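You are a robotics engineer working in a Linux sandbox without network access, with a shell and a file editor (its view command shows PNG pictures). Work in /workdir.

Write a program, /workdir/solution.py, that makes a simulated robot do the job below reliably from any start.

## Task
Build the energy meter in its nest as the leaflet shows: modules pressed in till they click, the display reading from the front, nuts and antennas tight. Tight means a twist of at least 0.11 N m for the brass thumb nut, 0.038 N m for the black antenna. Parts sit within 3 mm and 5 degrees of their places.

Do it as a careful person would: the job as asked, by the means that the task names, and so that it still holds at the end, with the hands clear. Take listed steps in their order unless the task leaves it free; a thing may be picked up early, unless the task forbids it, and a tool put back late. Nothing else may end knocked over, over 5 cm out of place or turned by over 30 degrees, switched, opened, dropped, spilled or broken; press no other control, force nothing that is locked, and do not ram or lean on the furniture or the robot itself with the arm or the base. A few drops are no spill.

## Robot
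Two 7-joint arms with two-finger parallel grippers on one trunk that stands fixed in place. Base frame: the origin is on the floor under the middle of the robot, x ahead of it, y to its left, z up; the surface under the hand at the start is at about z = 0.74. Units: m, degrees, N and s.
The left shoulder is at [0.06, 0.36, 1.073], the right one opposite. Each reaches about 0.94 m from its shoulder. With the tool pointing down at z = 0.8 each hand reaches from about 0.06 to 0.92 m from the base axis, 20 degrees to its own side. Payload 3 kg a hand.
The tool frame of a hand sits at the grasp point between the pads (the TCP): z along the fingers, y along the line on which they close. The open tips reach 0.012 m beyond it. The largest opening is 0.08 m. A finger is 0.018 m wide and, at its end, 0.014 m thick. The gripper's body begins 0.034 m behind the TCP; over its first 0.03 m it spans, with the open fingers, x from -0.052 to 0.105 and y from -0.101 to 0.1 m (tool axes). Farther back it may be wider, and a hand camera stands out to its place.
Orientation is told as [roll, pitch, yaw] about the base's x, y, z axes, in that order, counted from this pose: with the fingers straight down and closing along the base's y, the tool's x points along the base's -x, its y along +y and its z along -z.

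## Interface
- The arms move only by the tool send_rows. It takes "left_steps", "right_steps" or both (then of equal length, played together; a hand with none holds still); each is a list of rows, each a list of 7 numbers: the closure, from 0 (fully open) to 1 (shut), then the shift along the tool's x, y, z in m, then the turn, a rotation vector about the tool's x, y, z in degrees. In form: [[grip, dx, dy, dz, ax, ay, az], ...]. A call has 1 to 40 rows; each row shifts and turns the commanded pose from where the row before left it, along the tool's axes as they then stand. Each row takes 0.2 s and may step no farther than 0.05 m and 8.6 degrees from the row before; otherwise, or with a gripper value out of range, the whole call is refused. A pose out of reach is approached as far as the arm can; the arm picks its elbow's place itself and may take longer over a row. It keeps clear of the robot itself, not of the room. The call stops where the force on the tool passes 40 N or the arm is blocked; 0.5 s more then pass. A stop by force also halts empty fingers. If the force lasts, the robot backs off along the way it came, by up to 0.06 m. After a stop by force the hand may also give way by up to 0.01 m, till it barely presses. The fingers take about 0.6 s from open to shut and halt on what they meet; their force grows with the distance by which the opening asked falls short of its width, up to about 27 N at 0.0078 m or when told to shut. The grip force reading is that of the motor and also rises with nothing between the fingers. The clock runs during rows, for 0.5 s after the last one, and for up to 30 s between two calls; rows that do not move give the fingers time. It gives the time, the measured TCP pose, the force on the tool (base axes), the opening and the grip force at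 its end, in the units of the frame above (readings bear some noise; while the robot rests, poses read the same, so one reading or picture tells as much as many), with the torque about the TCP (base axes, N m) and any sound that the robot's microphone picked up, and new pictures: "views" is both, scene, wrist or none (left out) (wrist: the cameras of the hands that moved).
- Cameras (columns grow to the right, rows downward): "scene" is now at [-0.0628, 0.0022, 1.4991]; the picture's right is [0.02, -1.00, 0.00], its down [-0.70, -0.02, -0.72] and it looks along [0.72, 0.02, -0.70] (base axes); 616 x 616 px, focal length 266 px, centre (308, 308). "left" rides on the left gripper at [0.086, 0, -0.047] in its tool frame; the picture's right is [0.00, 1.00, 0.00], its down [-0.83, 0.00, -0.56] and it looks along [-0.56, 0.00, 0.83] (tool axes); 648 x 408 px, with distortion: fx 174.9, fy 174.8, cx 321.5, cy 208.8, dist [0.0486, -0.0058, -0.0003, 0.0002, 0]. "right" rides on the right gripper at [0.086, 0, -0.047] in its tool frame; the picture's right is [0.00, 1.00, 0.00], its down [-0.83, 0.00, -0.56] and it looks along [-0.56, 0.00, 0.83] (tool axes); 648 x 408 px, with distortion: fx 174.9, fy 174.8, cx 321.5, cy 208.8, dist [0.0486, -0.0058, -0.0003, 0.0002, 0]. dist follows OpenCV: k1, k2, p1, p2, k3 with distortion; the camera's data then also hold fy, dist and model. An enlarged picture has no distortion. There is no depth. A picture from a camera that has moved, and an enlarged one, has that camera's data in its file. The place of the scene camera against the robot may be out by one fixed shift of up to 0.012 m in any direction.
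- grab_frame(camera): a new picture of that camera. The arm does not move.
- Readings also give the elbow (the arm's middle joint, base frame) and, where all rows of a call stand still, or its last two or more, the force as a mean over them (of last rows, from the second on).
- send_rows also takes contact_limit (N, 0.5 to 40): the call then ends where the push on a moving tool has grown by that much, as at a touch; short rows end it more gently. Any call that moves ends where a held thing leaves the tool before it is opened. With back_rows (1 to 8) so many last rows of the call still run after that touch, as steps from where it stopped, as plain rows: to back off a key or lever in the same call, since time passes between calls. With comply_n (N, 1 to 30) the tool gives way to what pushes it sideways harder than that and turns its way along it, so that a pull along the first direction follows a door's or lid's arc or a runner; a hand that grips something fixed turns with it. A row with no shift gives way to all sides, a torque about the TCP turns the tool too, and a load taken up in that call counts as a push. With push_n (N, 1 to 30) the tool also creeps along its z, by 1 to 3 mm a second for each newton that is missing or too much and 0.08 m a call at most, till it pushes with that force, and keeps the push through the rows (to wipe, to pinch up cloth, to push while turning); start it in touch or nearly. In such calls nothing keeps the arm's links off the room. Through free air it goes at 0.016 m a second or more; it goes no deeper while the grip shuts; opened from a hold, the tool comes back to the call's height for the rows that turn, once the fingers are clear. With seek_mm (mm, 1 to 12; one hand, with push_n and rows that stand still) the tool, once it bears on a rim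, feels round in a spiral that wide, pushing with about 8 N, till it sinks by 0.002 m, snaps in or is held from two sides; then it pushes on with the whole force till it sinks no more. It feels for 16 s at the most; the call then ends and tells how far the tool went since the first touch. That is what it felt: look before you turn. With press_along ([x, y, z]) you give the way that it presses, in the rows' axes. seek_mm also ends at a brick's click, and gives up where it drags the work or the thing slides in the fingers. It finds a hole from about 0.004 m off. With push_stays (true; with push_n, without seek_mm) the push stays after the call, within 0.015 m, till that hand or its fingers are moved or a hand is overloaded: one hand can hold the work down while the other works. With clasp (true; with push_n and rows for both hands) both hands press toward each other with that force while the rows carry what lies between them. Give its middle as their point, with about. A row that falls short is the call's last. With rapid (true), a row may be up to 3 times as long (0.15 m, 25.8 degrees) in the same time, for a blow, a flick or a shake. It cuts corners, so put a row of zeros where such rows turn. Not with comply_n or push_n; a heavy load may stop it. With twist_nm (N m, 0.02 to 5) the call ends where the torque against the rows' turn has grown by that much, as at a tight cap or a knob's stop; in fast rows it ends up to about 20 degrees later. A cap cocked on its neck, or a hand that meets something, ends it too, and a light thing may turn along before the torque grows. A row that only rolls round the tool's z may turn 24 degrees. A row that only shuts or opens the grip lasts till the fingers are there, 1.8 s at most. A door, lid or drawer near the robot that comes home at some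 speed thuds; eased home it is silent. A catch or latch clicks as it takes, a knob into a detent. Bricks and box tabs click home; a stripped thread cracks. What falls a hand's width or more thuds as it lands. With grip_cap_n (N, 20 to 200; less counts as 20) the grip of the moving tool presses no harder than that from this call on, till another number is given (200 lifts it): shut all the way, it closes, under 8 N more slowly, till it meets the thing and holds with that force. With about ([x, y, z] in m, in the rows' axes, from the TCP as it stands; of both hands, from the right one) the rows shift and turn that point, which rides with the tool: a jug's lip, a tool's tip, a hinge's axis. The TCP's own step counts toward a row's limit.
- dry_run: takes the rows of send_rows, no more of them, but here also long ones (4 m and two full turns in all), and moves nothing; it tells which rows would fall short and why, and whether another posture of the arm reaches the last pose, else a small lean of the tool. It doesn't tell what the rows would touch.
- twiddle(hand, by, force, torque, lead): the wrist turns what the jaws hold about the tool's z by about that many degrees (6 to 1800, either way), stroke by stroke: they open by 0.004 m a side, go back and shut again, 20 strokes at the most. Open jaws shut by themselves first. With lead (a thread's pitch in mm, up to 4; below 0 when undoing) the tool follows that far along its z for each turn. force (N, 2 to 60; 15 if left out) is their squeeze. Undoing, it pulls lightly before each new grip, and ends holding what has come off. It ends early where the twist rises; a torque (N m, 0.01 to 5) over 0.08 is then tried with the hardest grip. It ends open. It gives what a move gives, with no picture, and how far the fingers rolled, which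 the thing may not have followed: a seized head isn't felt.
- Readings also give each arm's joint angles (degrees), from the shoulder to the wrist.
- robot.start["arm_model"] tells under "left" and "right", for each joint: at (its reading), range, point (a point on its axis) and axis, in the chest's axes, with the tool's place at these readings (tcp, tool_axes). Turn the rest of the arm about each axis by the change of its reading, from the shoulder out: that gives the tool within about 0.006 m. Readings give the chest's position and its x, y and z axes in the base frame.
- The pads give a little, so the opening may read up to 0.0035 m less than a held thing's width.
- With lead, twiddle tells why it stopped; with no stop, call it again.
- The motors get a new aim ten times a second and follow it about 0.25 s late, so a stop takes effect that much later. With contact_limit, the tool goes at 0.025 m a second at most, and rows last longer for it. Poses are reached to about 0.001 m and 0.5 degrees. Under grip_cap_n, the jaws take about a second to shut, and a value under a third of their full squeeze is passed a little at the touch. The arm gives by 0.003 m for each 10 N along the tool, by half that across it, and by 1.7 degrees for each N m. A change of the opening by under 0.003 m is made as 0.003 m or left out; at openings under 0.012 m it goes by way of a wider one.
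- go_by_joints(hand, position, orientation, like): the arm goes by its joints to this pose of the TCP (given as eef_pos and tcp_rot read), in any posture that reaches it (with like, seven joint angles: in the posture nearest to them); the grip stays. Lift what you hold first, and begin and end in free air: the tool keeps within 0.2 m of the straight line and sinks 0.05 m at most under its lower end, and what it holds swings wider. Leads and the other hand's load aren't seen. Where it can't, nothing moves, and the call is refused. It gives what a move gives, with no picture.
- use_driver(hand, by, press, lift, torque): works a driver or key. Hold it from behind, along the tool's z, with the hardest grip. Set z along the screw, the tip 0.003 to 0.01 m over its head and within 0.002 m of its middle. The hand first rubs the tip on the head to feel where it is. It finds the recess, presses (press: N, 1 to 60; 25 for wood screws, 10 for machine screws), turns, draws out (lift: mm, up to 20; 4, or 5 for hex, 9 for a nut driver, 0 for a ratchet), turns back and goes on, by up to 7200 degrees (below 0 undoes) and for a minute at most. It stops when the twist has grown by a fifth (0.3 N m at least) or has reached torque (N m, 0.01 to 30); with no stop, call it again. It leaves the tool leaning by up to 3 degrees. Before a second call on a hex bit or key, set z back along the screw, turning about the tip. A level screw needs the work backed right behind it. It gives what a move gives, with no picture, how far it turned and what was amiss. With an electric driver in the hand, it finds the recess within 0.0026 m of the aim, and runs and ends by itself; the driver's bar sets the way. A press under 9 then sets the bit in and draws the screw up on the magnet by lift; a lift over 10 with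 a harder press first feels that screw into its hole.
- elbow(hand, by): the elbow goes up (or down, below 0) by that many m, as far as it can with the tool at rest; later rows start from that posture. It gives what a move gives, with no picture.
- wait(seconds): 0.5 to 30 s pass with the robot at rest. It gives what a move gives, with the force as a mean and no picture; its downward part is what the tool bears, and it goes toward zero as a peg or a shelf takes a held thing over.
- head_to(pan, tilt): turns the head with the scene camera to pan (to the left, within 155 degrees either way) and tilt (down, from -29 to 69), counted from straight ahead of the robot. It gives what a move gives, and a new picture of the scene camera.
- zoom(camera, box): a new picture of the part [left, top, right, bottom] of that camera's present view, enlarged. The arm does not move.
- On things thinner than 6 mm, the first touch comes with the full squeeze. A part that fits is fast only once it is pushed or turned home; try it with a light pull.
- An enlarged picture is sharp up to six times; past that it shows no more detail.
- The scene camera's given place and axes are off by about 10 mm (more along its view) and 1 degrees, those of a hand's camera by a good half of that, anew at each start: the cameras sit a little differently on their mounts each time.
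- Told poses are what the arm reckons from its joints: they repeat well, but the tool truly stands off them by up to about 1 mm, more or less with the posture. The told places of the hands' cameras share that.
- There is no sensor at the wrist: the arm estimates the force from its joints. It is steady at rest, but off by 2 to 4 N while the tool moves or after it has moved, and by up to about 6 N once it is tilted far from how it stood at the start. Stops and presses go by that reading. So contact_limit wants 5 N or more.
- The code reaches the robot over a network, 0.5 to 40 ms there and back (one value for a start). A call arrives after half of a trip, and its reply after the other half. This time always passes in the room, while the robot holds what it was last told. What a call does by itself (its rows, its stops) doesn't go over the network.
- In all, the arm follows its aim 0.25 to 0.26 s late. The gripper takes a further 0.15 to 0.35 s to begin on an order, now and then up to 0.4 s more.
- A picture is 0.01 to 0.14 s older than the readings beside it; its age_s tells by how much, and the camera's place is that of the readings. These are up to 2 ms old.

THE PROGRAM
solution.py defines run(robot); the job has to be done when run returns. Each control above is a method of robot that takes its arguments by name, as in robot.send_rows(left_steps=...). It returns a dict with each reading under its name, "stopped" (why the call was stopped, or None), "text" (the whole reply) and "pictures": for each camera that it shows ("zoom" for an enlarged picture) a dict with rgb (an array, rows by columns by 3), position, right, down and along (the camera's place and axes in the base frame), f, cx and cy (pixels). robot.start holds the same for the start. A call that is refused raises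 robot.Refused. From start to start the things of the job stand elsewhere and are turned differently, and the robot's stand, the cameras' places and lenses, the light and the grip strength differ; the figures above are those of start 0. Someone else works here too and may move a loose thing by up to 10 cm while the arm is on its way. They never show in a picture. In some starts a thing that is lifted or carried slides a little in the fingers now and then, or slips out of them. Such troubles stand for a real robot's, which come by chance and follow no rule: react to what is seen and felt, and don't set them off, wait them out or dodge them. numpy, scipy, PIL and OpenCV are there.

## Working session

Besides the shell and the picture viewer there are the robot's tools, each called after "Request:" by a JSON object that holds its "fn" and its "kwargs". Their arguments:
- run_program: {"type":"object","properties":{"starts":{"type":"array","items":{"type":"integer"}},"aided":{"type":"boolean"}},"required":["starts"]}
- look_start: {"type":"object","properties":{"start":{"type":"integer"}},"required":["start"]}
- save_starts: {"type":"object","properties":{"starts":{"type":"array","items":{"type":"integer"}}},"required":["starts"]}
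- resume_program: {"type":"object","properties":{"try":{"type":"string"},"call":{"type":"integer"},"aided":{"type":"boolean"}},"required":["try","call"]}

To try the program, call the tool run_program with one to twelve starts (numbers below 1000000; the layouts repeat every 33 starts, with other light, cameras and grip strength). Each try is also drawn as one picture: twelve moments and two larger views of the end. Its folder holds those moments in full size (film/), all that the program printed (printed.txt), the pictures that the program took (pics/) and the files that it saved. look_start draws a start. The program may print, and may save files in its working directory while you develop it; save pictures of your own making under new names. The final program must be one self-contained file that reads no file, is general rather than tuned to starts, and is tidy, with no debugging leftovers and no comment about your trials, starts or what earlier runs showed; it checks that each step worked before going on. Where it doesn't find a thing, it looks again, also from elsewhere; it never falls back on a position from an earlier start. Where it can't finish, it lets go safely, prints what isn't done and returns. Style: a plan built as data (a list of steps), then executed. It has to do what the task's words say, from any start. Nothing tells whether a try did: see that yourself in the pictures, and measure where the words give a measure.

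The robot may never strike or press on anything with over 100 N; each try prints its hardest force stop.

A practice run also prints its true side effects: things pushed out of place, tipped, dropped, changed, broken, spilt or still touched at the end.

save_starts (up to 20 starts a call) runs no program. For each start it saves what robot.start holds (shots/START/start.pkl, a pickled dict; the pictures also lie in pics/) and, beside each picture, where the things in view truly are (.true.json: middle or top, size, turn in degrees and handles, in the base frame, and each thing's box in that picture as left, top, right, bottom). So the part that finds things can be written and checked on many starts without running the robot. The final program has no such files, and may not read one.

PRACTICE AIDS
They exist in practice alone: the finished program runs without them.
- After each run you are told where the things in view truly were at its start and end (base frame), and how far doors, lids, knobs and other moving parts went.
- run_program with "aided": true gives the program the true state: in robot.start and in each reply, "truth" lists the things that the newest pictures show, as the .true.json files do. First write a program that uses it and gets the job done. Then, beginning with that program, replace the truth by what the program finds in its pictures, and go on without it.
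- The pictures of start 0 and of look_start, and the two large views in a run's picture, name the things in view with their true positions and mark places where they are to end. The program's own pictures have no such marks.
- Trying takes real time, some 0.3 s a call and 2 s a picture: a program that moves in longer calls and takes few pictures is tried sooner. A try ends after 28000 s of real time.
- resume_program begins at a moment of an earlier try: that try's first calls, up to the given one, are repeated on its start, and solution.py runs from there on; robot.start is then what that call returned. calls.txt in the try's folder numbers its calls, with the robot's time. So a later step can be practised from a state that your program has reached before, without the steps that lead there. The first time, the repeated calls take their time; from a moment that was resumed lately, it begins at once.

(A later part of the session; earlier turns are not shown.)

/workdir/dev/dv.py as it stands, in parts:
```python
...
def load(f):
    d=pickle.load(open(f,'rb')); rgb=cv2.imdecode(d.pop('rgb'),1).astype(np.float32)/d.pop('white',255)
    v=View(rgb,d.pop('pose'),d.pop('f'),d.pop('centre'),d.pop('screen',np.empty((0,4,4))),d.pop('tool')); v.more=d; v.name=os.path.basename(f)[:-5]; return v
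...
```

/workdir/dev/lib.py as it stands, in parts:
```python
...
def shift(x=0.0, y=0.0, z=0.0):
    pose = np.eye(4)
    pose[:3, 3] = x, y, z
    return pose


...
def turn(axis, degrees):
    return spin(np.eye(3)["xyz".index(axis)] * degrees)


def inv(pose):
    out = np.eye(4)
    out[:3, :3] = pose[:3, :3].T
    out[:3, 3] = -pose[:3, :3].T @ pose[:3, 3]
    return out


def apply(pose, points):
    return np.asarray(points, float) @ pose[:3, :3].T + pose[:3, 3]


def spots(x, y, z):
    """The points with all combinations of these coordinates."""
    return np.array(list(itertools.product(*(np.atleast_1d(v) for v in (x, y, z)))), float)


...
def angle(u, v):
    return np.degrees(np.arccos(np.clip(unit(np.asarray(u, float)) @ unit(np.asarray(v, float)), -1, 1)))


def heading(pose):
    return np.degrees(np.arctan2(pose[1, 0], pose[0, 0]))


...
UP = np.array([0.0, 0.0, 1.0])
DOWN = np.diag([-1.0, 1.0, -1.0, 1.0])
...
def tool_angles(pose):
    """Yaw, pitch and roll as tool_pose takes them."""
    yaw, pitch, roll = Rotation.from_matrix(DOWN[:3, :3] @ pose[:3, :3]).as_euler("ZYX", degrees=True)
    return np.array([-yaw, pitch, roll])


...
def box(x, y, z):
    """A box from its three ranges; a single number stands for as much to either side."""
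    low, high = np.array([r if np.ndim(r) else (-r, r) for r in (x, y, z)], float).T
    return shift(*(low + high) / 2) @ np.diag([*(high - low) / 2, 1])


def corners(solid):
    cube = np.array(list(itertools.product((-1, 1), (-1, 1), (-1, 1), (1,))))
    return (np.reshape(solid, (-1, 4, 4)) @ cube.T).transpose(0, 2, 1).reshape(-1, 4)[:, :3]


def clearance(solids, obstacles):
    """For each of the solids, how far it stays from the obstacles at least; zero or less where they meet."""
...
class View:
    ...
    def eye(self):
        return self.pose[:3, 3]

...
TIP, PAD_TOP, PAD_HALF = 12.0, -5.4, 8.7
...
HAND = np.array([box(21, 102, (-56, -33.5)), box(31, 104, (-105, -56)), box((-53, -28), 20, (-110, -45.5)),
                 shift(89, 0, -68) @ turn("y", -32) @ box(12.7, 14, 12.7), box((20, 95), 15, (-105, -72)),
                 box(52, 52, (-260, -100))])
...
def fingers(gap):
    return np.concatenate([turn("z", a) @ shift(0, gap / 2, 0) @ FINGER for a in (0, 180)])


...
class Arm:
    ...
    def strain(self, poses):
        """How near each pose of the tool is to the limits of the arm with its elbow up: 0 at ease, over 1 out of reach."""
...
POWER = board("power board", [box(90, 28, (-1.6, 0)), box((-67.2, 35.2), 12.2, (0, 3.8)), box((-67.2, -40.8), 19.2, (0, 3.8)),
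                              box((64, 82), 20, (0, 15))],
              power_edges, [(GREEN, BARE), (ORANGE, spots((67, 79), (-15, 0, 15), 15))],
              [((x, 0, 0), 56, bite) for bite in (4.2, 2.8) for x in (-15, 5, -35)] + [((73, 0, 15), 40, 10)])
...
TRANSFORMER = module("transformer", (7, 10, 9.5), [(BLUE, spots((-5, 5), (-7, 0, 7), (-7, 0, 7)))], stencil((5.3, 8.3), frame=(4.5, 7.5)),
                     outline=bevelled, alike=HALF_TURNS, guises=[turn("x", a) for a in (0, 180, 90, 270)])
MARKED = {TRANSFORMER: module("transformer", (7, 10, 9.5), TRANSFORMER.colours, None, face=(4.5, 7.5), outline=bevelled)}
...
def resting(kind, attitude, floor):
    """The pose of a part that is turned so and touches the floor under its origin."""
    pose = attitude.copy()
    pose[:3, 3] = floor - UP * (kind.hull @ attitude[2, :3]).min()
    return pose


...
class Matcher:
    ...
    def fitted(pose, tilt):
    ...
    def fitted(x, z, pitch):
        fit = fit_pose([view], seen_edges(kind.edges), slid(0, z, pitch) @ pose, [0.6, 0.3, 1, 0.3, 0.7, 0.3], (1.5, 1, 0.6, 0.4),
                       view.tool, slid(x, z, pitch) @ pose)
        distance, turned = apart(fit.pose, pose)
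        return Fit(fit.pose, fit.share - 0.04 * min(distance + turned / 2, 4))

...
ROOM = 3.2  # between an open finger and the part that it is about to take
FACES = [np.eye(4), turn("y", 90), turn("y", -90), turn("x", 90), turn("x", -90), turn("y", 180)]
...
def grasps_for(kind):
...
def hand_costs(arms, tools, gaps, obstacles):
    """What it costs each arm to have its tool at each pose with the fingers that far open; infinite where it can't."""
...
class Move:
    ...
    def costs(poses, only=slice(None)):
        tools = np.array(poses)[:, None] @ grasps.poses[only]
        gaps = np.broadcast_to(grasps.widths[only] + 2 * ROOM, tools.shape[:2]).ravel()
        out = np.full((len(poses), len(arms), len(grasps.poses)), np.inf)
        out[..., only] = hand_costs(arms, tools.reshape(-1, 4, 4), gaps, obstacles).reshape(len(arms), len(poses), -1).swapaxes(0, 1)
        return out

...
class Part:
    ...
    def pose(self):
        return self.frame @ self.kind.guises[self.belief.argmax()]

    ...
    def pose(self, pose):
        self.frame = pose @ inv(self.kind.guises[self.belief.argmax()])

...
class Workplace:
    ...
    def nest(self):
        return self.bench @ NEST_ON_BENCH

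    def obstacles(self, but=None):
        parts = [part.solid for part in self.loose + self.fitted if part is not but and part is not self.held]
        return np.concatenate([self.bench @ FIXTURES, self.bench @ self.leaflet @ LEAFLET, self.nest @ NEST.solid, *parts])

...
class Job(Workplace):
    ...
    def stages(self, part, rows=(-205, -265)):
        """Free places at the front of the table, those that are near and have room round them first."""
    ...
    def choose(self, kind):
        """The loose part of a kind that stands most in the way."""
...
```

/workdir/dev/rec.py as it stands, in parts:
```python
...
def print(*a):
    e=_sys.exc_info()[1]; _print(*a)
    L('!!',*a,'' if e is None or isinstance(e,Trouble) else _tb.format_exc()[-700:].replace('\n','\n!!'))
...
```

```bash
cd /workdir/dev; ./p ov.py 020_start6 2 648 73-81 wide; ./lg 020_start3 2000 "elbow" | sed -n '18,130p' | cut -c1-250
```

```text
3
  32  142s   detect radio module 9s 0.76 0.47 0.37
  32  148s   detect spacer 6s 0.78 0.77 0.74 0.70 0.69 0.62
  32  148s SNAP 2 call 32 rss 225 cpu 56
  32  148s STEP 2 set aside antenna
  35  174s   locate antenna 0.69 [745.   60.4 785.9] y0.0 t0.0 off [4.06 0.09 0.33]
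  35  175s   plan 1s left [742.7  56.6 803.6] [-120.   12.   -0.] > [402.5  86.7 795.3] [-60.  12.   0.] w 11.8 last True cost 1.1
  38  183s   refine antenna 0.73 [745.5  61.4 786.9] y0.0 t0.0 moved [0.54 1.   0.94]
  46  200s   hold antenna 0.92 [400.7  89.4 797.7] y59.7 t0.3 moved [-0.16  0.29 -0.25] [-0.04 -0.08 -0.01]
  47  203s    . send_rows {'contact_limit': 6} [402.   85.7 795.8] F [-0.8, -0.3, 0.7] gap 10.0 stopped in row 13 (left hand): touch
  52  209s   locate antenna 0.69 [744.7 116.3 785.9] y0.0 t0.0 off [3.24 0.85 0.25]
  52  210s   plan 1s left [744.7 116.3 817.9] [60.  0.  0.] > [399.  -89.4 809.6] [-0.  0.  0.] w 11.8 last True cost 1.0
  55  214s   refine antenna 0.73 [744.7 115.9 786.4] y0.0 t0.0 moved [ 0.01 -0.39  0.51]
  63  230s   hold antenna 0.81 [398.9 -89.  798.5] y-60.2 t0.1 moved [-0.1  -0.18 -0.48] [-0.03 -0.01 -0.  ]
  64  232s    . send_rows {'contact_limit': 6} [397.9 -89.2 810.1] F [-3.5, -1.2, 2.8] gap 10.0 
  66  235s SNAP 3 call 66 rss 262 cpu 58
  66  235s STEP 3 lay power board
  69  239s   locate power board 0.27 [735.2 369.  759.3] y-93.4 t0.3 off [-8.26 -4.23 10.11]
  69  239s   plan 0s left [736.1 384.  767.1] [-93.4  -0.2  -0.1] > [645.3 103.8 770.8] [-90.4  -0.   -0. ] w 56 last True cost 1.3
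  72  244s   refine power board 0.18 [736.3 370.7 759.5] y-93.4 t0.3 moved [1.14 1.66 0.21]
  81  258s   hold power board 0.79 [535.   89.6 836.8] y-90.4 t0.1 moved [ 0.07  0.04 -0.85] [0.02 0.15 0.02]
  85  264s   hold power board 0.86 [645.4  88.2 821.4] y-90.4 t0.1 moved [ 0.01 -0.   -0.02] [ 0.01 -0.04  0.05]
  85  264s   fit align NEST 0.68 [645.5  88.9 757. ] y-90.4 t0.0 moved [0.32 0.06 0.37] [ 0.01  0.   -0.02]
  87  267s   home [645.5 103.7 770.6] [-90.6  -0.1   0. ]
  88  269s    . send_rows {'contact_limit': 10} [645.3 103.8 817.8] F [1.3, -1.9, -0.7] gap 54.8 
  89  274s    . send_rows {'contact_limit': 10} [645.9 103.6 771.8] F [-3.7, -0.8, 4.6] gap 54.8 
  94  281s   count_in power board 0.13 [647.4  90.9 764.9] y-91.1 t1.2 moved [1.36 2.18 0.27]
  94  281s SNAP 4 call 94 rss 443 cpu 61
  94  281s STEP 4 press supply module
  98  289s   locate supply module 0.53 [746.8 -75.5 755.4] y90.3 t0.0 off [ 2.75  1.57 -0.21]
  98  289s   mark [[0.54, 0.78], [0.62, 0.78], [0.02, -0.81], [-0.03, -0.81]] [1.7  2.23 0.   0.  ]
  98  289s   plan 0s right [746.8 -75.5 769.9] [90.3  0.  -0. ] > [646.3 142.8 785.5] [89.7  0.   0. ] w 34.0 last True cost 1.8
 102  294s   refine supply module 0.92 [747.1 -76.1 754.9] y-89.8 t0.0 moved [ 0.33 -0.67 -0.49]
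 102  294s   mark [[0.52, 0.72], [0.68, 0.72], [0.17, -0.77], [0.1, -0.77]] [3.09 4.55 0.   0.  ]
 110  308s   hold supply module 0.84 [646.7 142.6 781.8] y-90.4 t0.4 moved [-0.29 -0.06 -0.38] [-0.01  0.3  -0.01]
 111  309s   fit align POWER 0.57 [646.4  88.8 764.1] y-90.1 t0.0 moved [ 0.36  0.02 -0.51] [-0.01 -0.    0.18]
 113  311s   home [647.  142.2 785.8] [89.9 -0.5 -0.1]
 114  315s    . send_rows {'contact_limit': 7} [646.8 142.4 787.2] F [-0.8, -0.1, 1.5] gap 32.8 
 115  332s    . send_rows {'push_n': 28, 'seek_mm': 3} [646.  140.9 785.9] F [-0.2, 0.5, 2.1] gap 32.8 the right tool went since the first touch: [-0.0009, -0.0017, -0.0012]|heard: snap|stopped in row 3 (right hand): it sank and bears again, or is he
 115  332s   pushed [646.  140.9 785.9] [-0.2  0.5  2.1] True
 119  337s   count_in supply module 0.53 [646.1 142.6 770.7] y-89.5 t2.2 moved [0.6  0.96 0.1 ]
 119  337s SNAP 5 call 119 rss 443 cpu 63
 119  337s STEP 5 press transformer
 122  342s   locate transformer 0.72 [ 593.1 -133.4  754.6] y113.2 t90.0 off [ 3.5  -0.1  -0.02]
 122  342s   mark [[0.23, 0.12], [0.22, -0.24], [0.19, -0.64], [0.25, 0.56]] [ 0.25  0.25  0.   -0.1 ]
 125  346s   refine transformer 0.79 [ 593.9 -132.6  754.9] y114.9 t90.0 moved [0.73 0.87 0.31]
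 125  347s   mark [[0.16, 0.54], [0.15, -0.62], [0.15, -0.23], [0.09, 0.1]] [-0.17  0.25  0.   -0.1 ]
 129  353s   refine transformer 0.88 [ 594.5 -134.9  753.7] y127.7 t90.0 moved [ 0.64 -2.32 -1.18]
 129  354s   mark [[0.08, -0.81], [0.59, 0.76], [0.12, -0.11], [0.11, -0.02]] [-0.17  2.22  0.   -0.1 ]
 129  371s   plan 17s left [ 597.3 -147.6  753.7] [127.7  90.  154.6] > [646.1 110.8 785.5] [-90.3  -0.   -0. ] w 20.0 last True cost inf
 129  372s   plan 1s left [ 594.5 -134.9  764.7] [180.   0.   0.] > [ 438.5 -149.7  757.6] [-90.   0.   0.] w 27.586314857453335 last True cost 1.4
 129  373s   plan 1s left [ 594.5 -134.9  764.7] [180.   0.   0.] > [439.4 -29.7 757.6] [-90.   0.   0.] w 27.586314857453335 last True cost 1.4
 134  392s   refine transformer 0.73 [ 593.7 -133.8  754.1] y111.7 t90.0 moved [-0.82  1.06  0.41]
 134  393s   mark [[0.03, -0.23], [0.09, 0.07], [0.12, 0.56], [0.17, -0.66]] [-0.17  2.22 -0.46 -0.1 ]
 142  410s    . send_rows {'contact_limit': 6} [439.3 -29.6 757.4] F [-0.5, 0.2, -0.3] gap 18.0 stopped in row 14 (left hand): touch
 147  417s   locate transformer 0.79 [439.1 -29.4 746.9] y-152.3 t90.0 off [0.24 0.09 1.19]
 147  418s   mark [[0.1, 0.21], [0.09, -0.34], [0.21, -0.06], [0.23, -0.08]] [ 0.08  2.47 -0.46 -0.1 ]
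 147  434s   plan 16s left [452.1 -29.3 746.9] [-152.3   90.   152.6] > [646.1 110.8 785.5] [-90.3  -0.   -0. ] w 20.0 last True cost inf
 147  435s   plan 1s left [439.1 -29.4 757.9] [-90.   0.   0.] > [439.4 -29.7 757.6] [-90.   0.   0.] w 27.586360717255488 last True cost 1.3
 147  436s   plan 1s left [439.1 -29.4 757.9] [-90.   0.   0.] > [439.8  30.3 757.6] [-90.   0.   0.] w 27.586360717255488 last True cost 1.5
 150  450s   refine transformer 0.72 [439.9 -28.3 747.9] y-141.4 t90.0 moved [0.88 1.1  0.94]
 150  451s   mark [[0.07, -0.09], [0.06, -0.07], [0.14, 0.58], [0.13, -0.68]] [ 0.08  2.47 -0.96 -0.1 ]
 158  463s    . send_rows {'contact_limit': 6} [439.4 -29.7 758.8] F [-1.2, -1.1, -1.3] gap 18.0 stopped in row 13 (left hand): touch
 163  470s   locate transformer 0.78 [438.8 -30.6 747.2] y-155.7 t90.0 off [-0.46 -0.92 -0.78]
 163  470s   mark [[0.13, 0.21], [0.17, -0.34], [0.15, -0.05], [0.31, -0.09]] [ 0.33  2.72 -0.96 -0.1 ]
 163  485s   plan 15s left [451.8 -30.5 747.2] [-155.7   90.   155.8] > [646.1 110.8 785.5] [-90.3  -0.   -0. ] w 20.0 last True cost inf
 163  486s   plan 1s left [438.8 -30.6 758.2] [-90.   0.   0.] > [439.4 -29.7 757.6] [-90.   0.   0.] w 27.58652429012784 last True cost 1.3
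 163  487s   plan 1s left [438.8 -30.6 758.2] [-90.   0.   0.] > [379.4 -29.3 757.6] [135.   0.   0.] w 27.58652429012784 last True cost 1.5
 166  503s   refine transformer 0.73 [439.9 -29.7 747.9] y-156.9 t90.0 moved [1.13 0.91 0.66]
 166  503s   mark [[0.16, -0.09], [0.11, -0.07], [0.12, 0.58], [0.08, -0.68]] [ 0.33  2.72 -1.46 -0.1 ]
 174  516s    . send_rows {'contact_limit': 6} [440.  -29.1 758.8] F [-0.3, -0.4, 1.7] gap 18.0 stopped in row 13 (left hand): touch
 179  523s   locate transformer 0.79 [439.3 -31.  747.1] y-151.4 t90.0 off [-0.44 -1.61 -0.67]
 179  523s   mark [[0.17, 0.22], [0.15, -0.34], [0.22, -0.05], [0.22, -0.09]] [ 0.58  2.97 -1.46 -0.1 ]
 179  538s   plan 15s left [452.3 -31.3 747.1] [-151.4   90.   150.1] > [646.1 110.8 785.5] [-90.3  -0.   -0. ] w 20.0 last True cost inf
 179  539s   plan 1s left [439.3 -31.  758.1] [-90.   0.   0.] > [439.4 -29.7 757.6] [-90.   0.   0.] w 27.58642191839264 last True cost 1.3
 179  540s   plan 1s left [439.3 -31.  758.1] [-90.   0.   0.] > [379.4 -29.3 757.6] [135.   0.   0.] w 27.58642191839264 last True cost 1.5
 182  555s   refine transformer 0.74 [440.2 -30.2 748.1] y-156.5 t90.0 moved [0.93 0.81 0.97]
 182  555s   mark [[0.11, -0.08], [0.08, -0.09], [0.13, 0.58], [0.08, -0.68]] [ 0.58  2.97 -1.95 -0.1 ]
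 190  567s    . send_rows {'contact_limit': 6} [439.4 -29.8 758.1] F [0.4, -3.1, 0.3] gap 18.0 stopped in row 14 (left hand): touch
 195  576s   locate transformer 0.78 [438.8 -30.7 747.2] y-142.3 t90.0 off [-0.53 -0.76 -0.58]
 195  576s   mark [[0.15, 0.21], [0.15, -0.34], [0.07, -0.06], [0.26, -0.08]] [ 0.83  3.22 -1.95 -0.1 ]
 195  592s   plan 16s left [451.8 -30.8 747.2] [-142.3   90.   141.8] > [646.1 110.8 785.5] [-90.3  -0.   -0. ] w 20.0 last True cost inf
 195  593s   plan 1s left [438.8 -30.7 758.2] [-90.   0.   0.] > [439.4 -29.7 757.6] [-90.   0.   0.] w 27.5864230730727 last True cost 1.3
 195  594s   plan 1s left [438.8 -30.7 758.2] [-90.   0.   0.] > [379.4 -29.3 757.6] [135.   0.   0.] w 27.5864230730727 last True cost 1.5
 198  614s   refine transformer 0.73 [439.7 -29.7 748.1] y-151.6 t90.0 moved [0.93 0.99 0.93]
 198  614s   mark [[0.1, -0.09], [0.09, -0.08], [0.14, 0.57], [0.07, -0.67]] [ 0.83  3.22 -2.44 -0.1 ]
 206  628s    . send_rows {'contact_limit': 6} [439.3 -29.8 758.5] F [-0.8, -2.0, 1.4] gap 18.0 stopped in row 13 (left hand): touch
 211  635s   locate transformer 0.74 [438.7 -30.8 747. ] y-161.9 t90.0 off [-0.81 -1.16 -1.08]
 211  636s   mark [[0.14, 0.21], [0.16, -0.34], [0.1, -0.05], [0.26, -0.09]] [ 1.08  3.47 -2.44 -0.1 ]
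 211  652s   plan 16s left [451.7 -30.9 747. ] [-161.9   90.   161.4] > [646.1 110.8 785.5] [-90.3  -0.   -0. ] w 20.0 last True cost inf
 211  653s   plan 1s left [438.7 -30.8 758. ] [-90.   0.   0.] > [439.4 -29.7 757.6] [-90.   0.   0.] w 27.58639854676604 last True cost 1.3
 211  654s   plan 1s left [438.7 -30.8 758. ] [-90.   0.   0.] > [379.4 -29.3 757.6] [135.   0.   0.] w 27.58639854676604 last True cost 1.5
 214  673s   refine transformer 0.71 [439.5 -29.4 748. ] y-159.7 t90.0 moved [0.85 1.31 1.01]
 214  673s   mark [[0.11, -0.09], [0.07, -0.07], [0.16, 0.58], [0.13, -0.67]] [ 1.08  3.47 -2.92 -0.1 ]
 222  686s    . send_rows {'contact_limit': 6} [439.  -29.8 759. ] F [1.5, -2.3, 1.4] gap 18.0 stopped in row 13 (left hand): touch
 227  693s   locate transformer 0.79 [438.4 -30.4 747. ] y-150.7 t90.0 off [-0.46 -0.7  -1.17]
 227  694s   mark [[0.27, 0.21], [0.2, -0.34], [0.21, -0.06], [0.27, -0.08]] [ 1.33  3.72 -2.92 -0.1 ]
 227  710s   plan 16s left [451.4 -30.6 747. ] [-150.7   90.   149.9] > [646.1 110.8 785.5] [-90.3  -0.   -0. ] w 20.0 last True cost inf
 227  711s   plan 1s left [438.4 -30.4 758. ] [-90.   0.   0.] > [439.4 -29.7 757.6] [-90.   0.   0.] w 27.586441303845334 last True cost 1.3
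 227  712s   plan 1s left [438.4 -30.4 758. ] [-90.   0.   0.] > [379.4 -29.3 757.6] [135.   0.   0.] w 27.586441303845334 last True cost 1.5
 230  728s   refine transformer 0.72 [439.5 -29.4 748. ] y-152.9 t90.0 moved [1.06 1.   1.04]
 230  728s   mark [[0.1, -0.09], [0.15, -0.07], [0.13, 0.58], [0.13, -0.68]] [ 1.33  3.72 -3.42 -0.1 ]
 238  741s    . send_rows {'contact_limit': 6} [439.  -29.8 759.2] F [-0.2, -2.2, 0.4] gap 18.0 stopped in row 13 (left hand): touch
 243  750s   locate transformer 0.82 [438.5 -30.5 747.1] y-141.4 t90.0 off [-0.55 -0.7  -0.51]
 243  750s   mark [[0.1, 0.21], [0.2, -0.34], [0.13, -0.04], [0.28, -0.1]] [ 1.58  3.97 -3.42 -0.1 ]
 243  764s   plan 15s left [451.5 -30.4 747.1] [-141.4   90.   141.7] > [646.1 110.8 785.5] [-90.3  -0.   -0. ] w 20.0 last True cost inf
 243  765s   plan 1s left [438.5 -30.5 758.1] [-90.   0.   0.] > [439.4 -29.7 757.6] [-90.   0.   0.] w 27.58643101376899 last True cost 1.3
 243  766s   plan 1s left [438.5 -30.5 758.1] [-90.   0.   0.] > [379.4 -29.3 757.6] [135.   0.   0.] w 27.58643101376899 last True cost 1.5
 246  786s   refine transformer 0.73 [439.1 -29.7 748. ] y-148.1 t90.0 moved [0.61 0.79 0.93]
 246  786s   mark [[0.1, -0.1], [0.16, -0.06], [0.13, 0.58], [0.12, -0.67]] [ 1.58  3.97 -3.91 -0.1 ]
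 254  801s    . send_rows {'contact_limit': 6} [438.9 -29.8 758.6] F [-0.7, -0.6, 1.1] gap 18.0 stopped in row 13 (left hand): touch
 259  809s   locate transformer 0.82 [438.3 -30.7 747.3] y-162.8 t90.0 off [-0.88 -1.   -0.48]
 259  809s   mark [[0.16, 0.21], [0.23, -0.34], [0.09, -0.05], [0.28, -0.09]] [ 1.83  4.22 -3.91 -0.1 ]
 259  824s   plan 15s left [451.3 -30.7 747.3] [-162.8   90.   162.6] > [646.1 110.8 785.5] [-90.3  -0.   -0. ] w 20.0 last True cost inf
```

View /tmp/m.png

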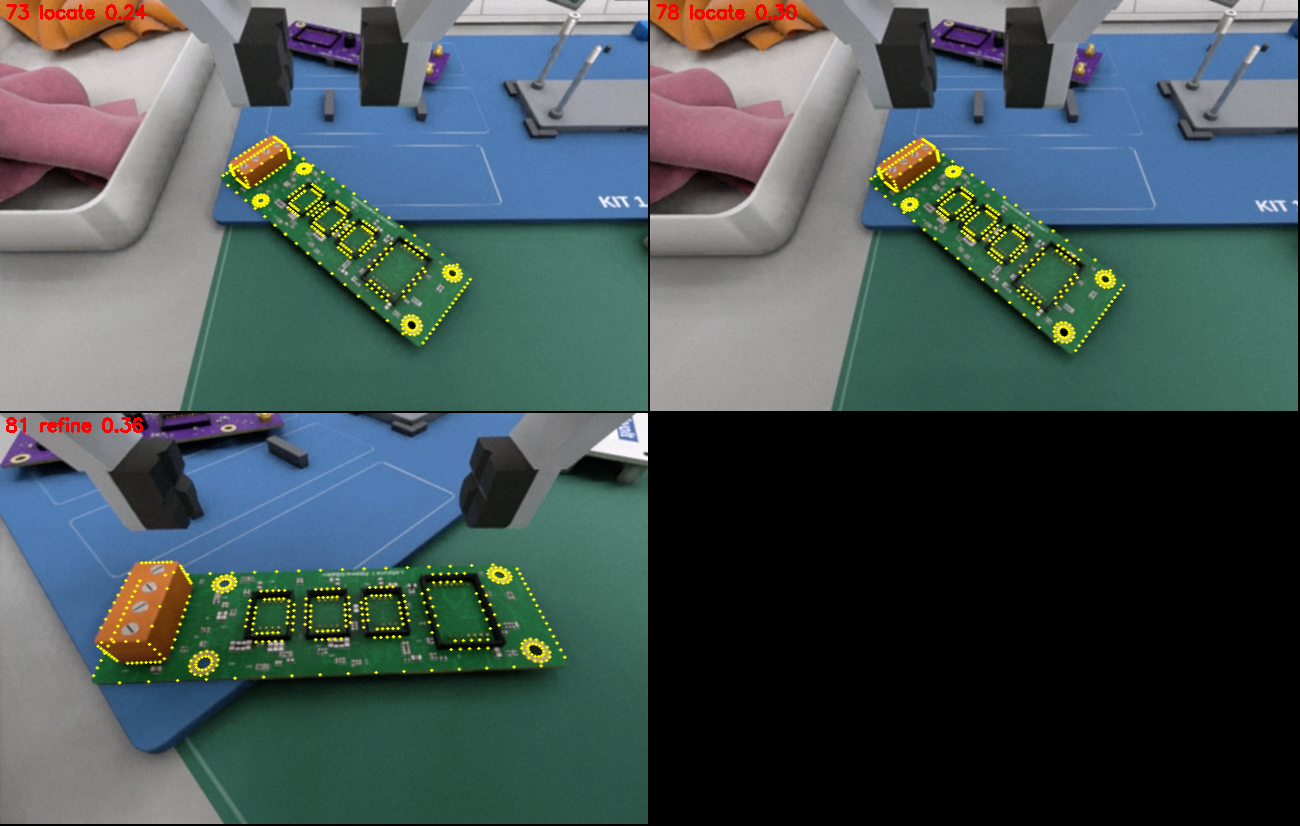

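```bash
cd /workdir/dev; cat > st.py <<'E'
"""load a snapped job offline: from st import *; job=state('020_start6',3)"""
import pickle,lib,numpy as np
from lib import *
np.set_printoptions(precision=2,suppress=True,linewidth=200)
KINDS={k:v for k,v in vars(lib).items() if isinstance(v,Kind)}; KINDS['PLATED']=MARKED[TRANSFORMER]
class U(pickle.Unpickler):
    def persistent_load(s,i): return None if i=='robot' else KINDS[i]
    def find_class(s,m,n): return getattr(lib,n) if n in ('Job','Arm','Camera','Part','Move') else super().find_class(m,n)
def state(run,i): return U(open(f'/workdir/runs/{run}/state_{i}.pkl','rb')).load()[1]
def D(T): return f'{T[:3,3].round(1)} y{heading(T):.1f} t{angle(T[:3,2],UP):.1f}'
def DT(T): return f'{T[:3,3].round(1)} {tool_angles(T).round(1)}'
def why(job,tool,width,but=None):
    ob=job.obstacles(but)
    for name,sol in (('fingers',fingers(width+2*ROOM)),('hand',HAND)):
        c=[clearance((tool@sol)[None],o[None])[0] for o in ob]; i=int(np.argmin(c))
        print('   ',name,'%.1f'%c[i],'ob',i,ob[i][:3,3].round(0),np.linalg.norm(ob[i][:3,:3],axis=0).round(1),end='')
    print('  strain',[round(float(a.strain(tool[None])[0]),2) for a in job.arms])
E
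cat > /tmp/t.py <<'E'
from st import *
job=state('020_start6',3)
for p in job.loose: print(p.kind.name,D(p.pose))
p=[p for p in job.loose if p.kind is POWER][0]; p.pose=shift(572.3,306.6,750.1)@turn('z',47.2)
g=grasps_for(POWER)
for T,w in zip(g.poses[:6],g.widths): why(job,p.pose@T,w,p); why(job,job.nest@shift(0,0,6.4)@T,w,p)
job=state('020_start3',5)
for p in job.fitted: print(p.kind.name,D(p.pose))
g=grasps_for(TRANSFORMER); base=job.fitted[0]
t=base.pose @ shift(0, 0, -(inv(job.nest) @ base.pose)[2, 3]) @ shift(-22,0,15.9)
for T,w in zip(g.poses[:6],g.widths): why(job,t@T,w)
E
./p /tmp/t.py
```

```text
power board [569.4 304.3 750.1] y47.7 t0.0
logic board [781.4 280.9 758.6] y-115.3 t0.0
cover [564.3  21.8 758.5] y113.2 t4.2
transformer [832.7 -45.1 747.5] y175.0 t90.0
transformer [823.2 -44.7 755.5] y175.0 t90.0
transformer [793.9 -89.5 755.5] y166.7 t90.0
thumb nut [ 607.6 -270.7  755. ] y0.0 t0.0
thumb nut [ 608.6 -219.3  755. ] y0.0 t0.0
thumb nut [ 609.1 -114.7  755. ] y0.0 t0.0
thumb nut [ 627.3 -173.6  755. ] y0.0 t0.0
antenna [450.6 -20.9 778.7] y149.8 t0.2
antenna [399.4  99.5 777.9] y150.0 t0.2
supply module [ 795.6 -125.2  756.5] y89.5 t0.0
display [ 727.6 -145.   755. ] y89.5 t0.0
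radio module [ 739.1 -201.6  754.7] y131.5 t0.0
spacer [ 863.  -263.   752.5] y0.0 t0.0
spacer [ 502.7 -124.2  752.5] y0.0 t0.0
spacer [ 436.  -273.5  752.5] y0.0 t0.0
spacer [870.8  91.9 746.5] y-79.3 t90.0
    fingers -2.6 ob 1 [701.  40. 745.] [129. 349.   4.]    hand 30.0 ob 0 [695.  40. 716.] [600. 900.  25.]  strain [0.75, 1.29]
    fingers 2.2 ob 20 [695.  40. 753.] [104.   41.    4.5]    hand 9.5 ob 23 [716. -10. 786.] [ 2.5  2.5 28.5]  strain [0.0, 1.5]
    fingers -2.6 ob 1 [701.  40. 745.] [129. 349.   4.]    hand 30.0 ob 0 [695.  40. 716.] [600. 900.  25.]  strain [0.75, 1.29]
    fingers 2.2 ob 20 [695.  40. 753.] [104.   41.    4.5]    hand 9.5 ob 21 [716. 120. 786.] [ 2.5  2.5 28.5]  strain [1.17, 0.19]
    fingers -2.6 ob 1 [701.  40. 745.] [129. 349.   4.]    hand 30.0 ob 0 [695.  40. 716.] [600. 900.  25.]  strain [0.68, 1.29]
    fingers 2.2 ob 20 [695.  40. 753.] [104.   41.    4.5]    hand 2.7 ob 24 [674. -10. 786.] [ 2.5  2.5 28.5]  strain [0.0, 1.44]
    fingers -2.6 ob 1 [701.  40. 745.] [129. 349.   4.]    hand 30.0 ob 0 [695.  40. 716.] [600. 900.  25.]  strain [0.68, 1.29]
    fingers 2.2 ob 20 [695.  40. 753.] [104.   41.    4.5]    hand 13.2 ob 24 [674. -10. 786.] [ 2.5  2.5 28.5]  strain [1.24, 0.0]
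    fingers -2.6 ob 1 [701.  40. 745.] [129. 349.   4.]    hand 30.0 ob 0 [695.  40. 716.] [600. 900.  25.]  strain [0.81, 1.29]
    fingers 2.2 ob 20 [695.  40. 753.] [104.   41.    4.5]    hand 13.2 ob 22 [674. 120. 786.] [ 2.5  2.5 28.5]  strain [0.0, 1.56]
    fingers -2.6 ob 1 [701.  40. 745.] [129. 349.   4.]    hand 30.0 ob 0 [695.  40. 716.] [600. 900.  25.]  strain [0.81, 1.29]
    fingers 2.2 ob 20 [695.  40. 753.] [104.   41.    4.5]    hand 2.7 ob 22 [674. 120. 786.] [ 2.5  2.5 28.5]  strain [1.11, 0.47]
power board [646.   88.8 764.6] y-90.3 t0.0
supply module [645.5 141.6 770.6] y-90.1 t0.7
    fingers 5.1 ob 46 [646. 105. 766.] [51.2 12.2  1.9]    hand 17.4 ob 24 [624.  39. 785.] [ 2.5  2.5 28.5]  strain [0.0, 1.78]
    fingers 5.1 ob 46 [646. 105. 766.] [51.2 12.2  1.9]    hand 17.6 ob 21 [667. 169. 785.] [ 2.5  2.5 28.5]  strain [1.03, 0.0]
    fingers 6.6 ob 46 [646. 105. 766.] [51.2 12.2  1.9]    hand 18.9 ob 24 [624.  39. 785.] [ 2.5  2.5 28.5]  strain [0.0, 1.78]
    fingers 6.6 ob 46 [646. 105. 766.] [51.2 12.2  1.9]    hand 19.0 ob 22 [625. 169. 785.] [ 2.5  2.5 28.5]  strain [1.03, 0.0]
    fingers 8.1 ob 46 [646. 105. 766.] [51.2 12.2  1.9]    hand 20.4 ob 24 [624.  39. 785.] [ 2.5  2.5 28.5]  strain [0.0, 1.78]
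    fingers 8.1 ob 46 [646. 105. 766.] [51.2 12.2  1.9]    hand 20.5 ob 21 [667. 169. 785.] [ 2.5  2.5 28.5]  strain [1.03, 0.0]
```

```bash
cd /workdir/dev; cat > /tmp/t.py <<'E'
from st import *
import time
job=state('020_start3',5)
for p in job.loose: print(p.kind.name,D(p.pose))
p=job.choose(TRANSFORMER); base=job.fitted[0]
t=base.pose @ shift(0, 0, -(inv(job.nest) @ base.pose)[2, 3]) @ shift(-22,0,15.9)
print(np.array(job.stages(p)))
g=grasps_for(TRANSFORMER); print(len(g.poses))
ob=job.obstacles(p)
for floor in job.stages(p)[:6]:
  for name,face in zip('up y90 y-90 x90 x-90 down'.split(),FACES):
    stops=np.array([resting(TRANSFORMER,turn('z',yaw)@face,floor) for yaw in range(0,360,30)])
    tools=stops[:,None]@g.poses
    c=hand_costs(job.arms,tools.reshape(-1,4,4),np.broadcast_to(g.widths+2*ROOM,tools.shape[:2]).ravel(),ob).reshape(2,12,-1)
    ok=np.isfinite(c.min(1))
    if name=='up': up=ok
    print(name,ok.sum(1),(ok&up).sum(1),end=' | ')
  print()
E
./p /tmp/t.py
```

```text
logic board [652.5 322.1 752. ] y-89.4 t3.0
cover [518.5 207.7 755.2] y139.2 t3.0
transformer [ 786.  -199.9  746.6] y116.7 t90.0
transformer [ 776.4 -197.4  754.6] y116.7 t90.0
transformer [ 589.6 -133.3  754.6] y100.0 t90.0
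thumb nut [556.5 -65.5 754.1] y0.0 t0.0
thumb nut [ 555.7 -220.8  754.1] y0.0 t0.0
thumb nut [ 556.8 -169.   754.1] y0.0 t0.0
thumb nut [ 556.3 -117.5  754.1] y0.0 t0.0
antenna [399.3  90.3 778.6] y60.2 t0.2
antenna [398.3 -88.7 779. ] y-60.1 t0.2
display [675.8 -95.8 754.1] y89.5 t0.0
radio module [ 684.8 -179.7  753.8] y164.4 t0.0
spacer [ 653.  -261.3  751.6] y0.0 t0.0
spacer [ 645.1 -258.1  759.6] y0.0 t0.0
spacer [ 391.5 -194.8  751.6] y0.0 t0.0
spacer [ 828.8 -203.1  751.6] y0.0 t0.0
[[ 438.53 -149.73  739.62]
 [ 439.38  -29.73  739.62]
 [ 439.8    30.27  739.62]
 [ 379.38  -29.31  739.62]
 [ 379.8    30.69  739.62]
 [ 440.65  150.26  739.62]
 [ 380.65  150.69  739.62]
 [ 442.34  390.26  739.61]
 [ 381.07  210.69  739.61]
 [ 382.35  390.68  739.61]
 [ 381.5   270.68  739.61]
 [ 441.92  330.26  739.61]
 [ 381.92  330.68  739.61]]
4018
up [576 508] [576 508] | y90 [402 326] [0 0] | y-90 [402 326] [0 0] | x90 [600 526] [1 1] | x-90 [600 526] [1 1] | down [570 508] [0 0] | 
up [556 532] [556 532] | y90 [380 368] [0 0] | y-90 [380 368] [0 0] | x90 [566 542] [0 0] | x-90 [566 542] [0 0] | down [550 526] [0 0] | 
up [528 548] [528 548] | y90 [364 380] [0 0] | y-90 [364 380] [0 0] | x90 [538 562] [0 0] | x-90 [538 562] [0 0] | down [522 542] [0 0] | 
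up [562 558] [562 558] | y90 [372 360] [0 0] | y-90 [372 360] [0 0] | x90 [568 568] [0 0] | x-90 [568 568] [0 0] | down [556 552] [0 0] | 
up [554 558] [554 558] | y90 [352 368] [0 0] | y-90 [352 368] [0 0] | x90 [564 568] [0 0] | x-90 [564 568] [0 0] | down [548 552] [0 0] | 
up [508 548] [508 548] | y90 [322 360] [0 0] | y-90 [322 360] [0 0] | x90 [526 554] [1 0] | x-90 [526 554] [1 0] | down [508 542] [0 0] | 
```

```bash
cd /workdir/dev; grep -h "plan\|locate tr" ../runs/015_start0/log.txt ../runs/018_start0/log.txt | cut -c1-200 | head -24; cat > /tmp/t.py <<'E'
from st import *
job=state('020_start3',5)
p=job.choose(TRANSFORMER)
g=grasps_for(TRANSFORMER)
floor=job.stages(p)[5]
A=resting(TRANSFORMER,turn('y',90),floor); B=resting(TRANSFORMER,np.eye(4),floor)
tab=job.obstacles()[:1]
rows=[]
for i,T in enumerate(g.poses):
    a,b=A@T,B@T
    if a[2,2]<-.54 and b[2,2]<-.54:
        r=[clearance((t@s)[None],tab)[0] for t in (a,b) for s in (fingers(26.4),HAND)]
        rows.append((min(r[0]-.9,(r[1]-2)/2,r[2]-.9,(r[3]-2)/2),*r,tool_angles(a)[1],tool_angles(b)[1],g.costs[i]))
rows.sort(reverse=True); print(np.array(rows[:12]))
E
./p /tmp/t.py
```

```text
 190  174s   locate transformer 0.70 [ 634.1 -285.   754.7] y31.7 t90.0 off [2.84 1.26 0.03]
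 196  203s   plan 14s right [ 637.2 -285.3  764.5] [24.5 12.  -0. ] > [ 441.1 -129.8  756.5] [30. 12.  0.] w 19.0 last False cost 5.2
 214  253s   locate transformer 0.52 [ 439.3 -131.2  747.1] y88.7 t90.0 off [-0.2  -0.83  0.54]
 214  258s   plan 4s left [ 445.7 -142.6  755.8] [119.7 -35.    0. ] > [ 432.2 -134.9  762.2] [-150.   55.    0.] w 20.0 last False cost 3.8
 231  308s   locate transformer 0.42 [ 440.1 -130.6  749.4] y30.1 t0.0 off [ 0.14 -0.06 -0.58]
 231  309s   plan 0s left [ 440.1 -130.6  762.4] [30.1  0.  -0. ] > [645.3 -12.6 785.2] [-89.9  -0.1  -0. ] w 20.0 last True cost 1.1
 261   17s   locate transformer 0.74 [ 545.4 -374.9  749.3] y60.9 t0.0 off [3.98 0.17 0.07]
 267   30s   plan 0s left [ 545.4 -375.   736.7] [  60.8   -0.  -180. ] > [645.3 -36.6 785.2] [-89.9  -0.1  -0. ] w 20.0 last True cost inf
 267   31s   plan 1s right [ 545.4 -371.   758.4] [90. 35.  0.] > [ 383.5 -249.4  757.9] [15. 35.  0.] w 24.413898387557822 last True cost 1.5
 267   32s   plan 1s right [ 545.4 -371.   758.4] [90. 35.  0.] > [ 383.6 -189.4  757.9] [15. 35.  0.] w 24.413898387557822 last True cost 1.5
 285   69s   locate transformer 0.42 [ 379.7 -192.7  749.3] y166.2 t0.0 off [-0.58 -2.14 -0.13]
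 285   83s   plan 14s right [ 381.7 -184.2  759.3] [76.2 55.  -0. ] > [ 444.8 -139.2  758.4] [120. -35.   0.] w 14.000000000000002 last False cost 5.7
 305  141s   locate transformer 0.55 [ 439.5 -131.8  749.7] y29.2 t90.0 off [-0.24 -1.27 -0.48]
 305  145s   plan 4s right [ 435.2 -124.2  759.7] [119.2  55.   -0. ] > [ 444.8 -139.2  757.9] [120. -35.   0.] w 14.000000000000002 last False cost 3.5
 326  196s   locate transformer 0.43 [ 438.1 -131.9  749.3] y30.0 t0.0 off [-1.28 -1.23 -0.64]
 326  197s   plan 0s left [ 438.1 -131.9  762.3] [30. -0. -0.] > [645.3 -36.6 785.2] [-89.9  -0.1  -0. ] w 20.0 last True cost 1.2
 353  254s   plan 2s left [ 472.8 -211.6  763. ] [15.  0.  0.] > [666.   69.2 785.7] [44.9  0.  -0. ] w 12.0 last True cost 1.5
 378  311s   plan 2s right [ 714.1 -331.2  770.9] [-90.  -0.   0.] > [624.   69.2 785.7] [134.9  -0.   -0. ] w 12.0 last True cost 1.2
 405  378s   plan 1s right [ 834.2 -285.2  766. ] [15.  0.  0.] > [665.9 -60.8 788.7] [89.9  0.  -0. ] w 12.0 last True cost 1.5
 427  423s   plan 5s right [ 674.5 -346.2  769.8] [90. 24. -0.] > [ 444.8 -187.6  761.5] [30. 24.  0.] w 12.0 last False cost 2.6
 444  450s   plan 2s left [ 439.3 -190.2  763. ] [135.  -0.  -0.] > [623.9 -60.8 785.7] [-90.1  -0.    0. ] w 12.0 last True cost 1.5
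 469  505s   plan 0s left [586.7 202.3 764. ] [32.6 -2.5 -3.7] > [645.    4.2 797.5] [-90.1  -0.    0. ] w 56.0 last True cost 1.8
 494  548s   plan 0s right [ 673.8 -175.5  767.5] [125.7   0.    0. ] > [645.7  36.5 807.7] [90.   0.1  0.2] w 26.0 last True cost 1.3
 521  611s   plan 0s right [ 680.3 -264.5  766.5] [90.2  0.   0. ] > [645.8 -33.5 807.2] [90.   0.1  0.2] w 22.0 last True cost 1.4
[[  0.01   0.91   3.74   5.51   2.2  -35.    55.     0.48]
 [  0.01   0.91   3.74   8.51   5.2  -35.    55.     0.71]
 [ -1.13   3.12   6.15   6.08  -0.26  50.   -40.     0.62]
 [ -1.13   0.12   3.15   6.08  -0.26  50.   -40.     0.45]
 [ -1.15   3.01  -0.3    0.41   3.24  55.   -35.     0.46]
 [ -1.15   3.01  -0.3    3.41   6.24  55.   -35.     0.52]
 [ -1.15   3.01  -0.3    6.41   9.24  55.   -35.     0.62]
 [ -1.4    3.91   6.74   2.51  -0.8  -35.    55.     0.5 ]
 [ -1.4    0.91   3.74   2.51  -0.8  -35.    55.     0.25]
 [ -2.38   3.58  -2.76  -0.38   2.65 -40.    50.     0.49]
 [ -2.38   3.58  -2.76   2.62   5.65 -40.    50.     0.51]
 [ -2.63   3.12   6.15   3.08  -3.26  50.   -40.     0.52]]
```

```bash
cd /workdir/dev; cat > /tmp/t.py <<'E'
from st import *
tab=box(600,900,(-50,0))[None]
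def low(T,s): return corners(T@s)[:,2].min()
def study(name,hx,hz,round_=False):
    face=spots(np.arange(.5-hx,hx),0,np.arange(.5-hz,hz))
    print(name)
    for sgn in (1,-1):
      for lean in (33,35,37,39,41):
        out=[]
        for ax in np.arange(-12,12.1,.5):
          for az in np.arange(-12,12.1,.5):
            # part frame A upright; B turned by 90
            T=shift(ax,0,az)@turn('y',lean if sgn>0 else lean-90)@DOWN@shift(0,0,-7)
            x,_,z=apply(inv(T),face).T
            hold=np.sum((np.abs(x)<PAD_HALF-.5)&(z>PAD_TOP)&(z<TIP-1))/140
            if hold<.36: continue
            a=shift(0,0,hz)@T; b=shift(0,0,hx)@turn('y',-90 if sgn>0 else 90)@T
            r=[low(t,s) for t in (a,b) for s in (fingers(26.4),HAND)]
            out.append((min(r[0]-.9,(r[1]-2)/2,r[2]-.9,(r[3]-2)/2),hold,ax,az,*r,tool_angles(a)[1],tool_angles(b)[1]))
        out=np.array(out)
        for h in (.36,.55):
            o=out[out[:,1]>=h]; print('  ',h,o[o[:,0].argmax()])
study('x-z',7,9.5)
E
./p /tmp/t.py
```

```text
x-z
   0.36 [-16.36   0.36   9.    -8.5   -7.93  16.16   5.98 -30.71  33.   -57.  ]
   0.55 [-17.11   0.56   7.5   -6.5   -5.93  18.16   4.48 -32.21  33.   -57.  ]
   0.36 [-14.62   0.36   9.    -7.5   -7.09  14.61   6.01 -27.23  35.   -55.  ]
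   0.55 [-15.37   0.55   7.5   -5.    -4.59  17.11   4.51 -28.73  35.   -55.  ]
   0.36 [-13.1    0.37   8.5   -8.5   -8.23  11.03   5.54 -24.2   37.   -53.  ]
   0.55 [-13.85   0.56   7.    -7.5   -7.23  12.03   4.04 -25.7   37.   -53.  ]
   0.36 [-11.31   0.38   8.5   -8.    -7.86   8.95   5.59 -20.62  39.   -51.  ]
   0.55 [-12.06   0.55   7.    -7.    -6.86   9.95   4.09 -22.12  39.   -51.  ]
   0.36 [ -9.5    0.36   8.5   -8.    -7.98   6.35   5.65 -17.    41.   -49.  ]
   0.55 [-10.25   0.56   7.    -5.5   -5.48   8.85   4.15 -18.5   41.   -49.  ]
   0.36 [-13.86   0.36   1.5   11.5   10.98 -25.71  -3.43  20.66 -57.    33.  ]
   0.55 [-14.86   0.56   2.     9.5    8.98 -27.71  -3.93  20.16 -57.    33.  ]
   0.36 [-12.12   0.37   2.5   11.5   11.01 -22.23  -4.59  17.11 -55.    35.  ]
   0.55 [-13.12   0.55   2.     9.5    9.01 -24.23  -4.09  17.61 -55.    35.  ]
   0.36 [-10.6    0.38   1.    11.    10.54 -19.2   -3.23  16.03 -53.    37.  ]
   0.55 [-11.35   0.56   3.     9.5    9.04 -20.7   -5.23  14.03 -53.    37.  ]
   0.36 [ -8.81   0.37   1.    11.    10.59 -15.62  -3.36  13.45 -51.    39.  ]
   0.55 [ -9.56   0.55   3.     9.5    9.09 -17.12  -5.36  11.45 -51.    39.  ]
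   0.36 [ -7.     0.36   1.    11.    10.65 -12.    -3.48  10.85 -49.    41.  ]
   0.55 [ -8.     0.56   1.5    9.     8.65 -14.    -3.98  10.35 -49.    41.  ]
```

```bash
cd /workdir/dev; sed -i "s/turn('y',lean if sgn>0 else lean-90)/turn('y',-lean if sgn>0 else 90-lean)/; s/turn('y',-90 if sgn>0 else 90)/turn('y',90 if sgn>0 else -90)/" /tmp/t.py; echo "study('y-z',10,9.5)" >> /tmp/t.py; ./p /tmp/t.py
```

```text
x-z
   0.36 [ -0.93   0.39  -9.    -0.5    0.07   6.55   5.98   0.14 -33.    57.  ]
   0.55 [ -1.93   0.61  -7.    -1.5   -0.93   5.55   3.98  -1.86 -33.    57.  ]
   0.36 [  0.1    0.39  -8.5    1.     1.41   4.24   5.51   2.2  -35.    55.  ]
   0.55 [ -0.65   0.56  -7.     0.     0.41   3.24   4.01   0.7  -35.    55.  ]
   0.36 [  0.71   0.38  -7.5    4.     4.27   3.43   4.54   3.77 -37.    53.  ]
   0.55 [ -0.04   0.56  -6.     2.5    2.77   1.93   3.04   2.27 -37.    53.  ]
   0.36 [  0.57   0.37  -4.5    7.5    7.64   3.13   1.59   3.35 -39.    51.  ]
   0.55 [ -0.31   0.56  -3.5    6.     6.14   1.63   0.59   2.35 -39.    51.  ]
   0.36 [ -0.82   0.39  -3.     8.5    8.52   0.36   0.15   4.44 -41.    49.  ]
   0.55 [ -1.57   0.56  -2.5    7.     7.02  -1.14  -0.35   3.94 -41.    49.  ]
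   0.36 [  0.17   0.39   3.     9.     8.48   2.64   1.07   7.55  57.   -33.  ]
   0.55 [ -0.68   0.56   2.5    7.     6.48   0.64   0.57   7.05  57.   -33.  ]
   0.36 [  1.01   0.39   4.     8.     7.51   4.2    1.91   4.74  55.   -35.  ]
   0.55 [  0.1    0.56   3.5    6.     5.51   2.2    1.41   4.24  55.   -35.  ]
   0.36 [  0.71   0.38   6.5    5.     4.54   3.77   4.27   3.43  53.   -37.  ]
   0.55 [  0.13   0.55   5.5    3.5    3.04   2.27   3.27   2.43  53.   -37.  ]
   0.36 [ -0.43   0.39   8.     1.     0.59   2.35   5.64   1.13  51.   -39.  ]
   0.55 [ -1.31   0.55   6.5    0.    -0.41   1.35   4.14  -0.37  51.   -39.  ]
   0.36 [ -2.32   0.39   8.    -1.    -1.35   2.94   5.52  -2.64  49.   -41.  ]
   0.55 [ -3.07   0.57   6.5   -1.5   -1.85   2.44   4.02  -4.14  49.   -41.  ]
y-z
   0.36 [  1.82   0.37 -11.5    2.5    3.07   9.55  11.48   5.64 -33.    57.  ]
   0.55 [  0.82   0.57  -9.5    1.5    2.07   8.55   9.48   3.64 -33.    57.  ]
   0.36 [  2.6    0.39 -10.5    4.     4.41   7.24  10.51   7.2  -35.    55.  ]
   0.55 [  1.85   0.57  -9.     2.5    2.91   5.74   9.01   5.7  -35.    55.  ]
   0.36 [  2.38   0.38  -7.5    7.5    7.77   6.93   7.54   6.77 -37.    53.  ]
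   0.55 [  1.71   0.56  -6.5    6.     6.27   5.43   6.54   5.77 -37.    53.  ]
   0.36 [  1.82   0.36  -4.    10.    10.14   5.63   4.09   5.85 -39.    51.  ]
   0.55 [  1.07   0.56  -2.5    8.5    8.64   4.13   2.59   4.35 -39.    51.  ]
   0.36 [  0.18   0.37  -2.5   10.5   10.52   2.36   2.65   6.94 -41.    49.  ]
   0.55 [ -0.57   0.55  -1.     9.     9.02   0.86   1.15   5.44 -41.    49.  ]
   0.36 [  1.57   0.36   1.5   11.5   10.98   5.14   2.57   9.05  57.   -33.  ]
   0.55 [  0.57   0.57   0.5    9.5    8.98   3.14   1.57   8.05  57.   -33.  ]
   0.36 [  2.35   0.4    3.    10.5   10.01   6.7    3.91   6.74  55.   -35.  ]
   0.55 [  1.6    0.56   2.     9.     8.51   5.2    2.91   5.74  55.   -35.  ]
   0.36 [  2.38   0.39   7.     8.     7.54   6.77   7.77   6.93  53.   -37.  ]
   0.55 [  1.71   0.56   5.5    7.     6.54   5.77   6.27   5.43  53.   -37.  ]
   0.36 [  1.93   0.36  10.     4.5    4.09   5.85  10.64   6.13  51.   -39.  ]
   0.55 [  1.32   0.55   8.5    3.5    3.09   4.85   9.14   4.63  51.   -39.  ]
   0.36 [  0.68   0.37  11.     2.     1.65   5.94  11.52   3.36  49.   -41.  ]
   0.55 [ -0.32   0.59   9.     1.     0.65   4.94   9.52   1.36  49.   -41.  ]
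```

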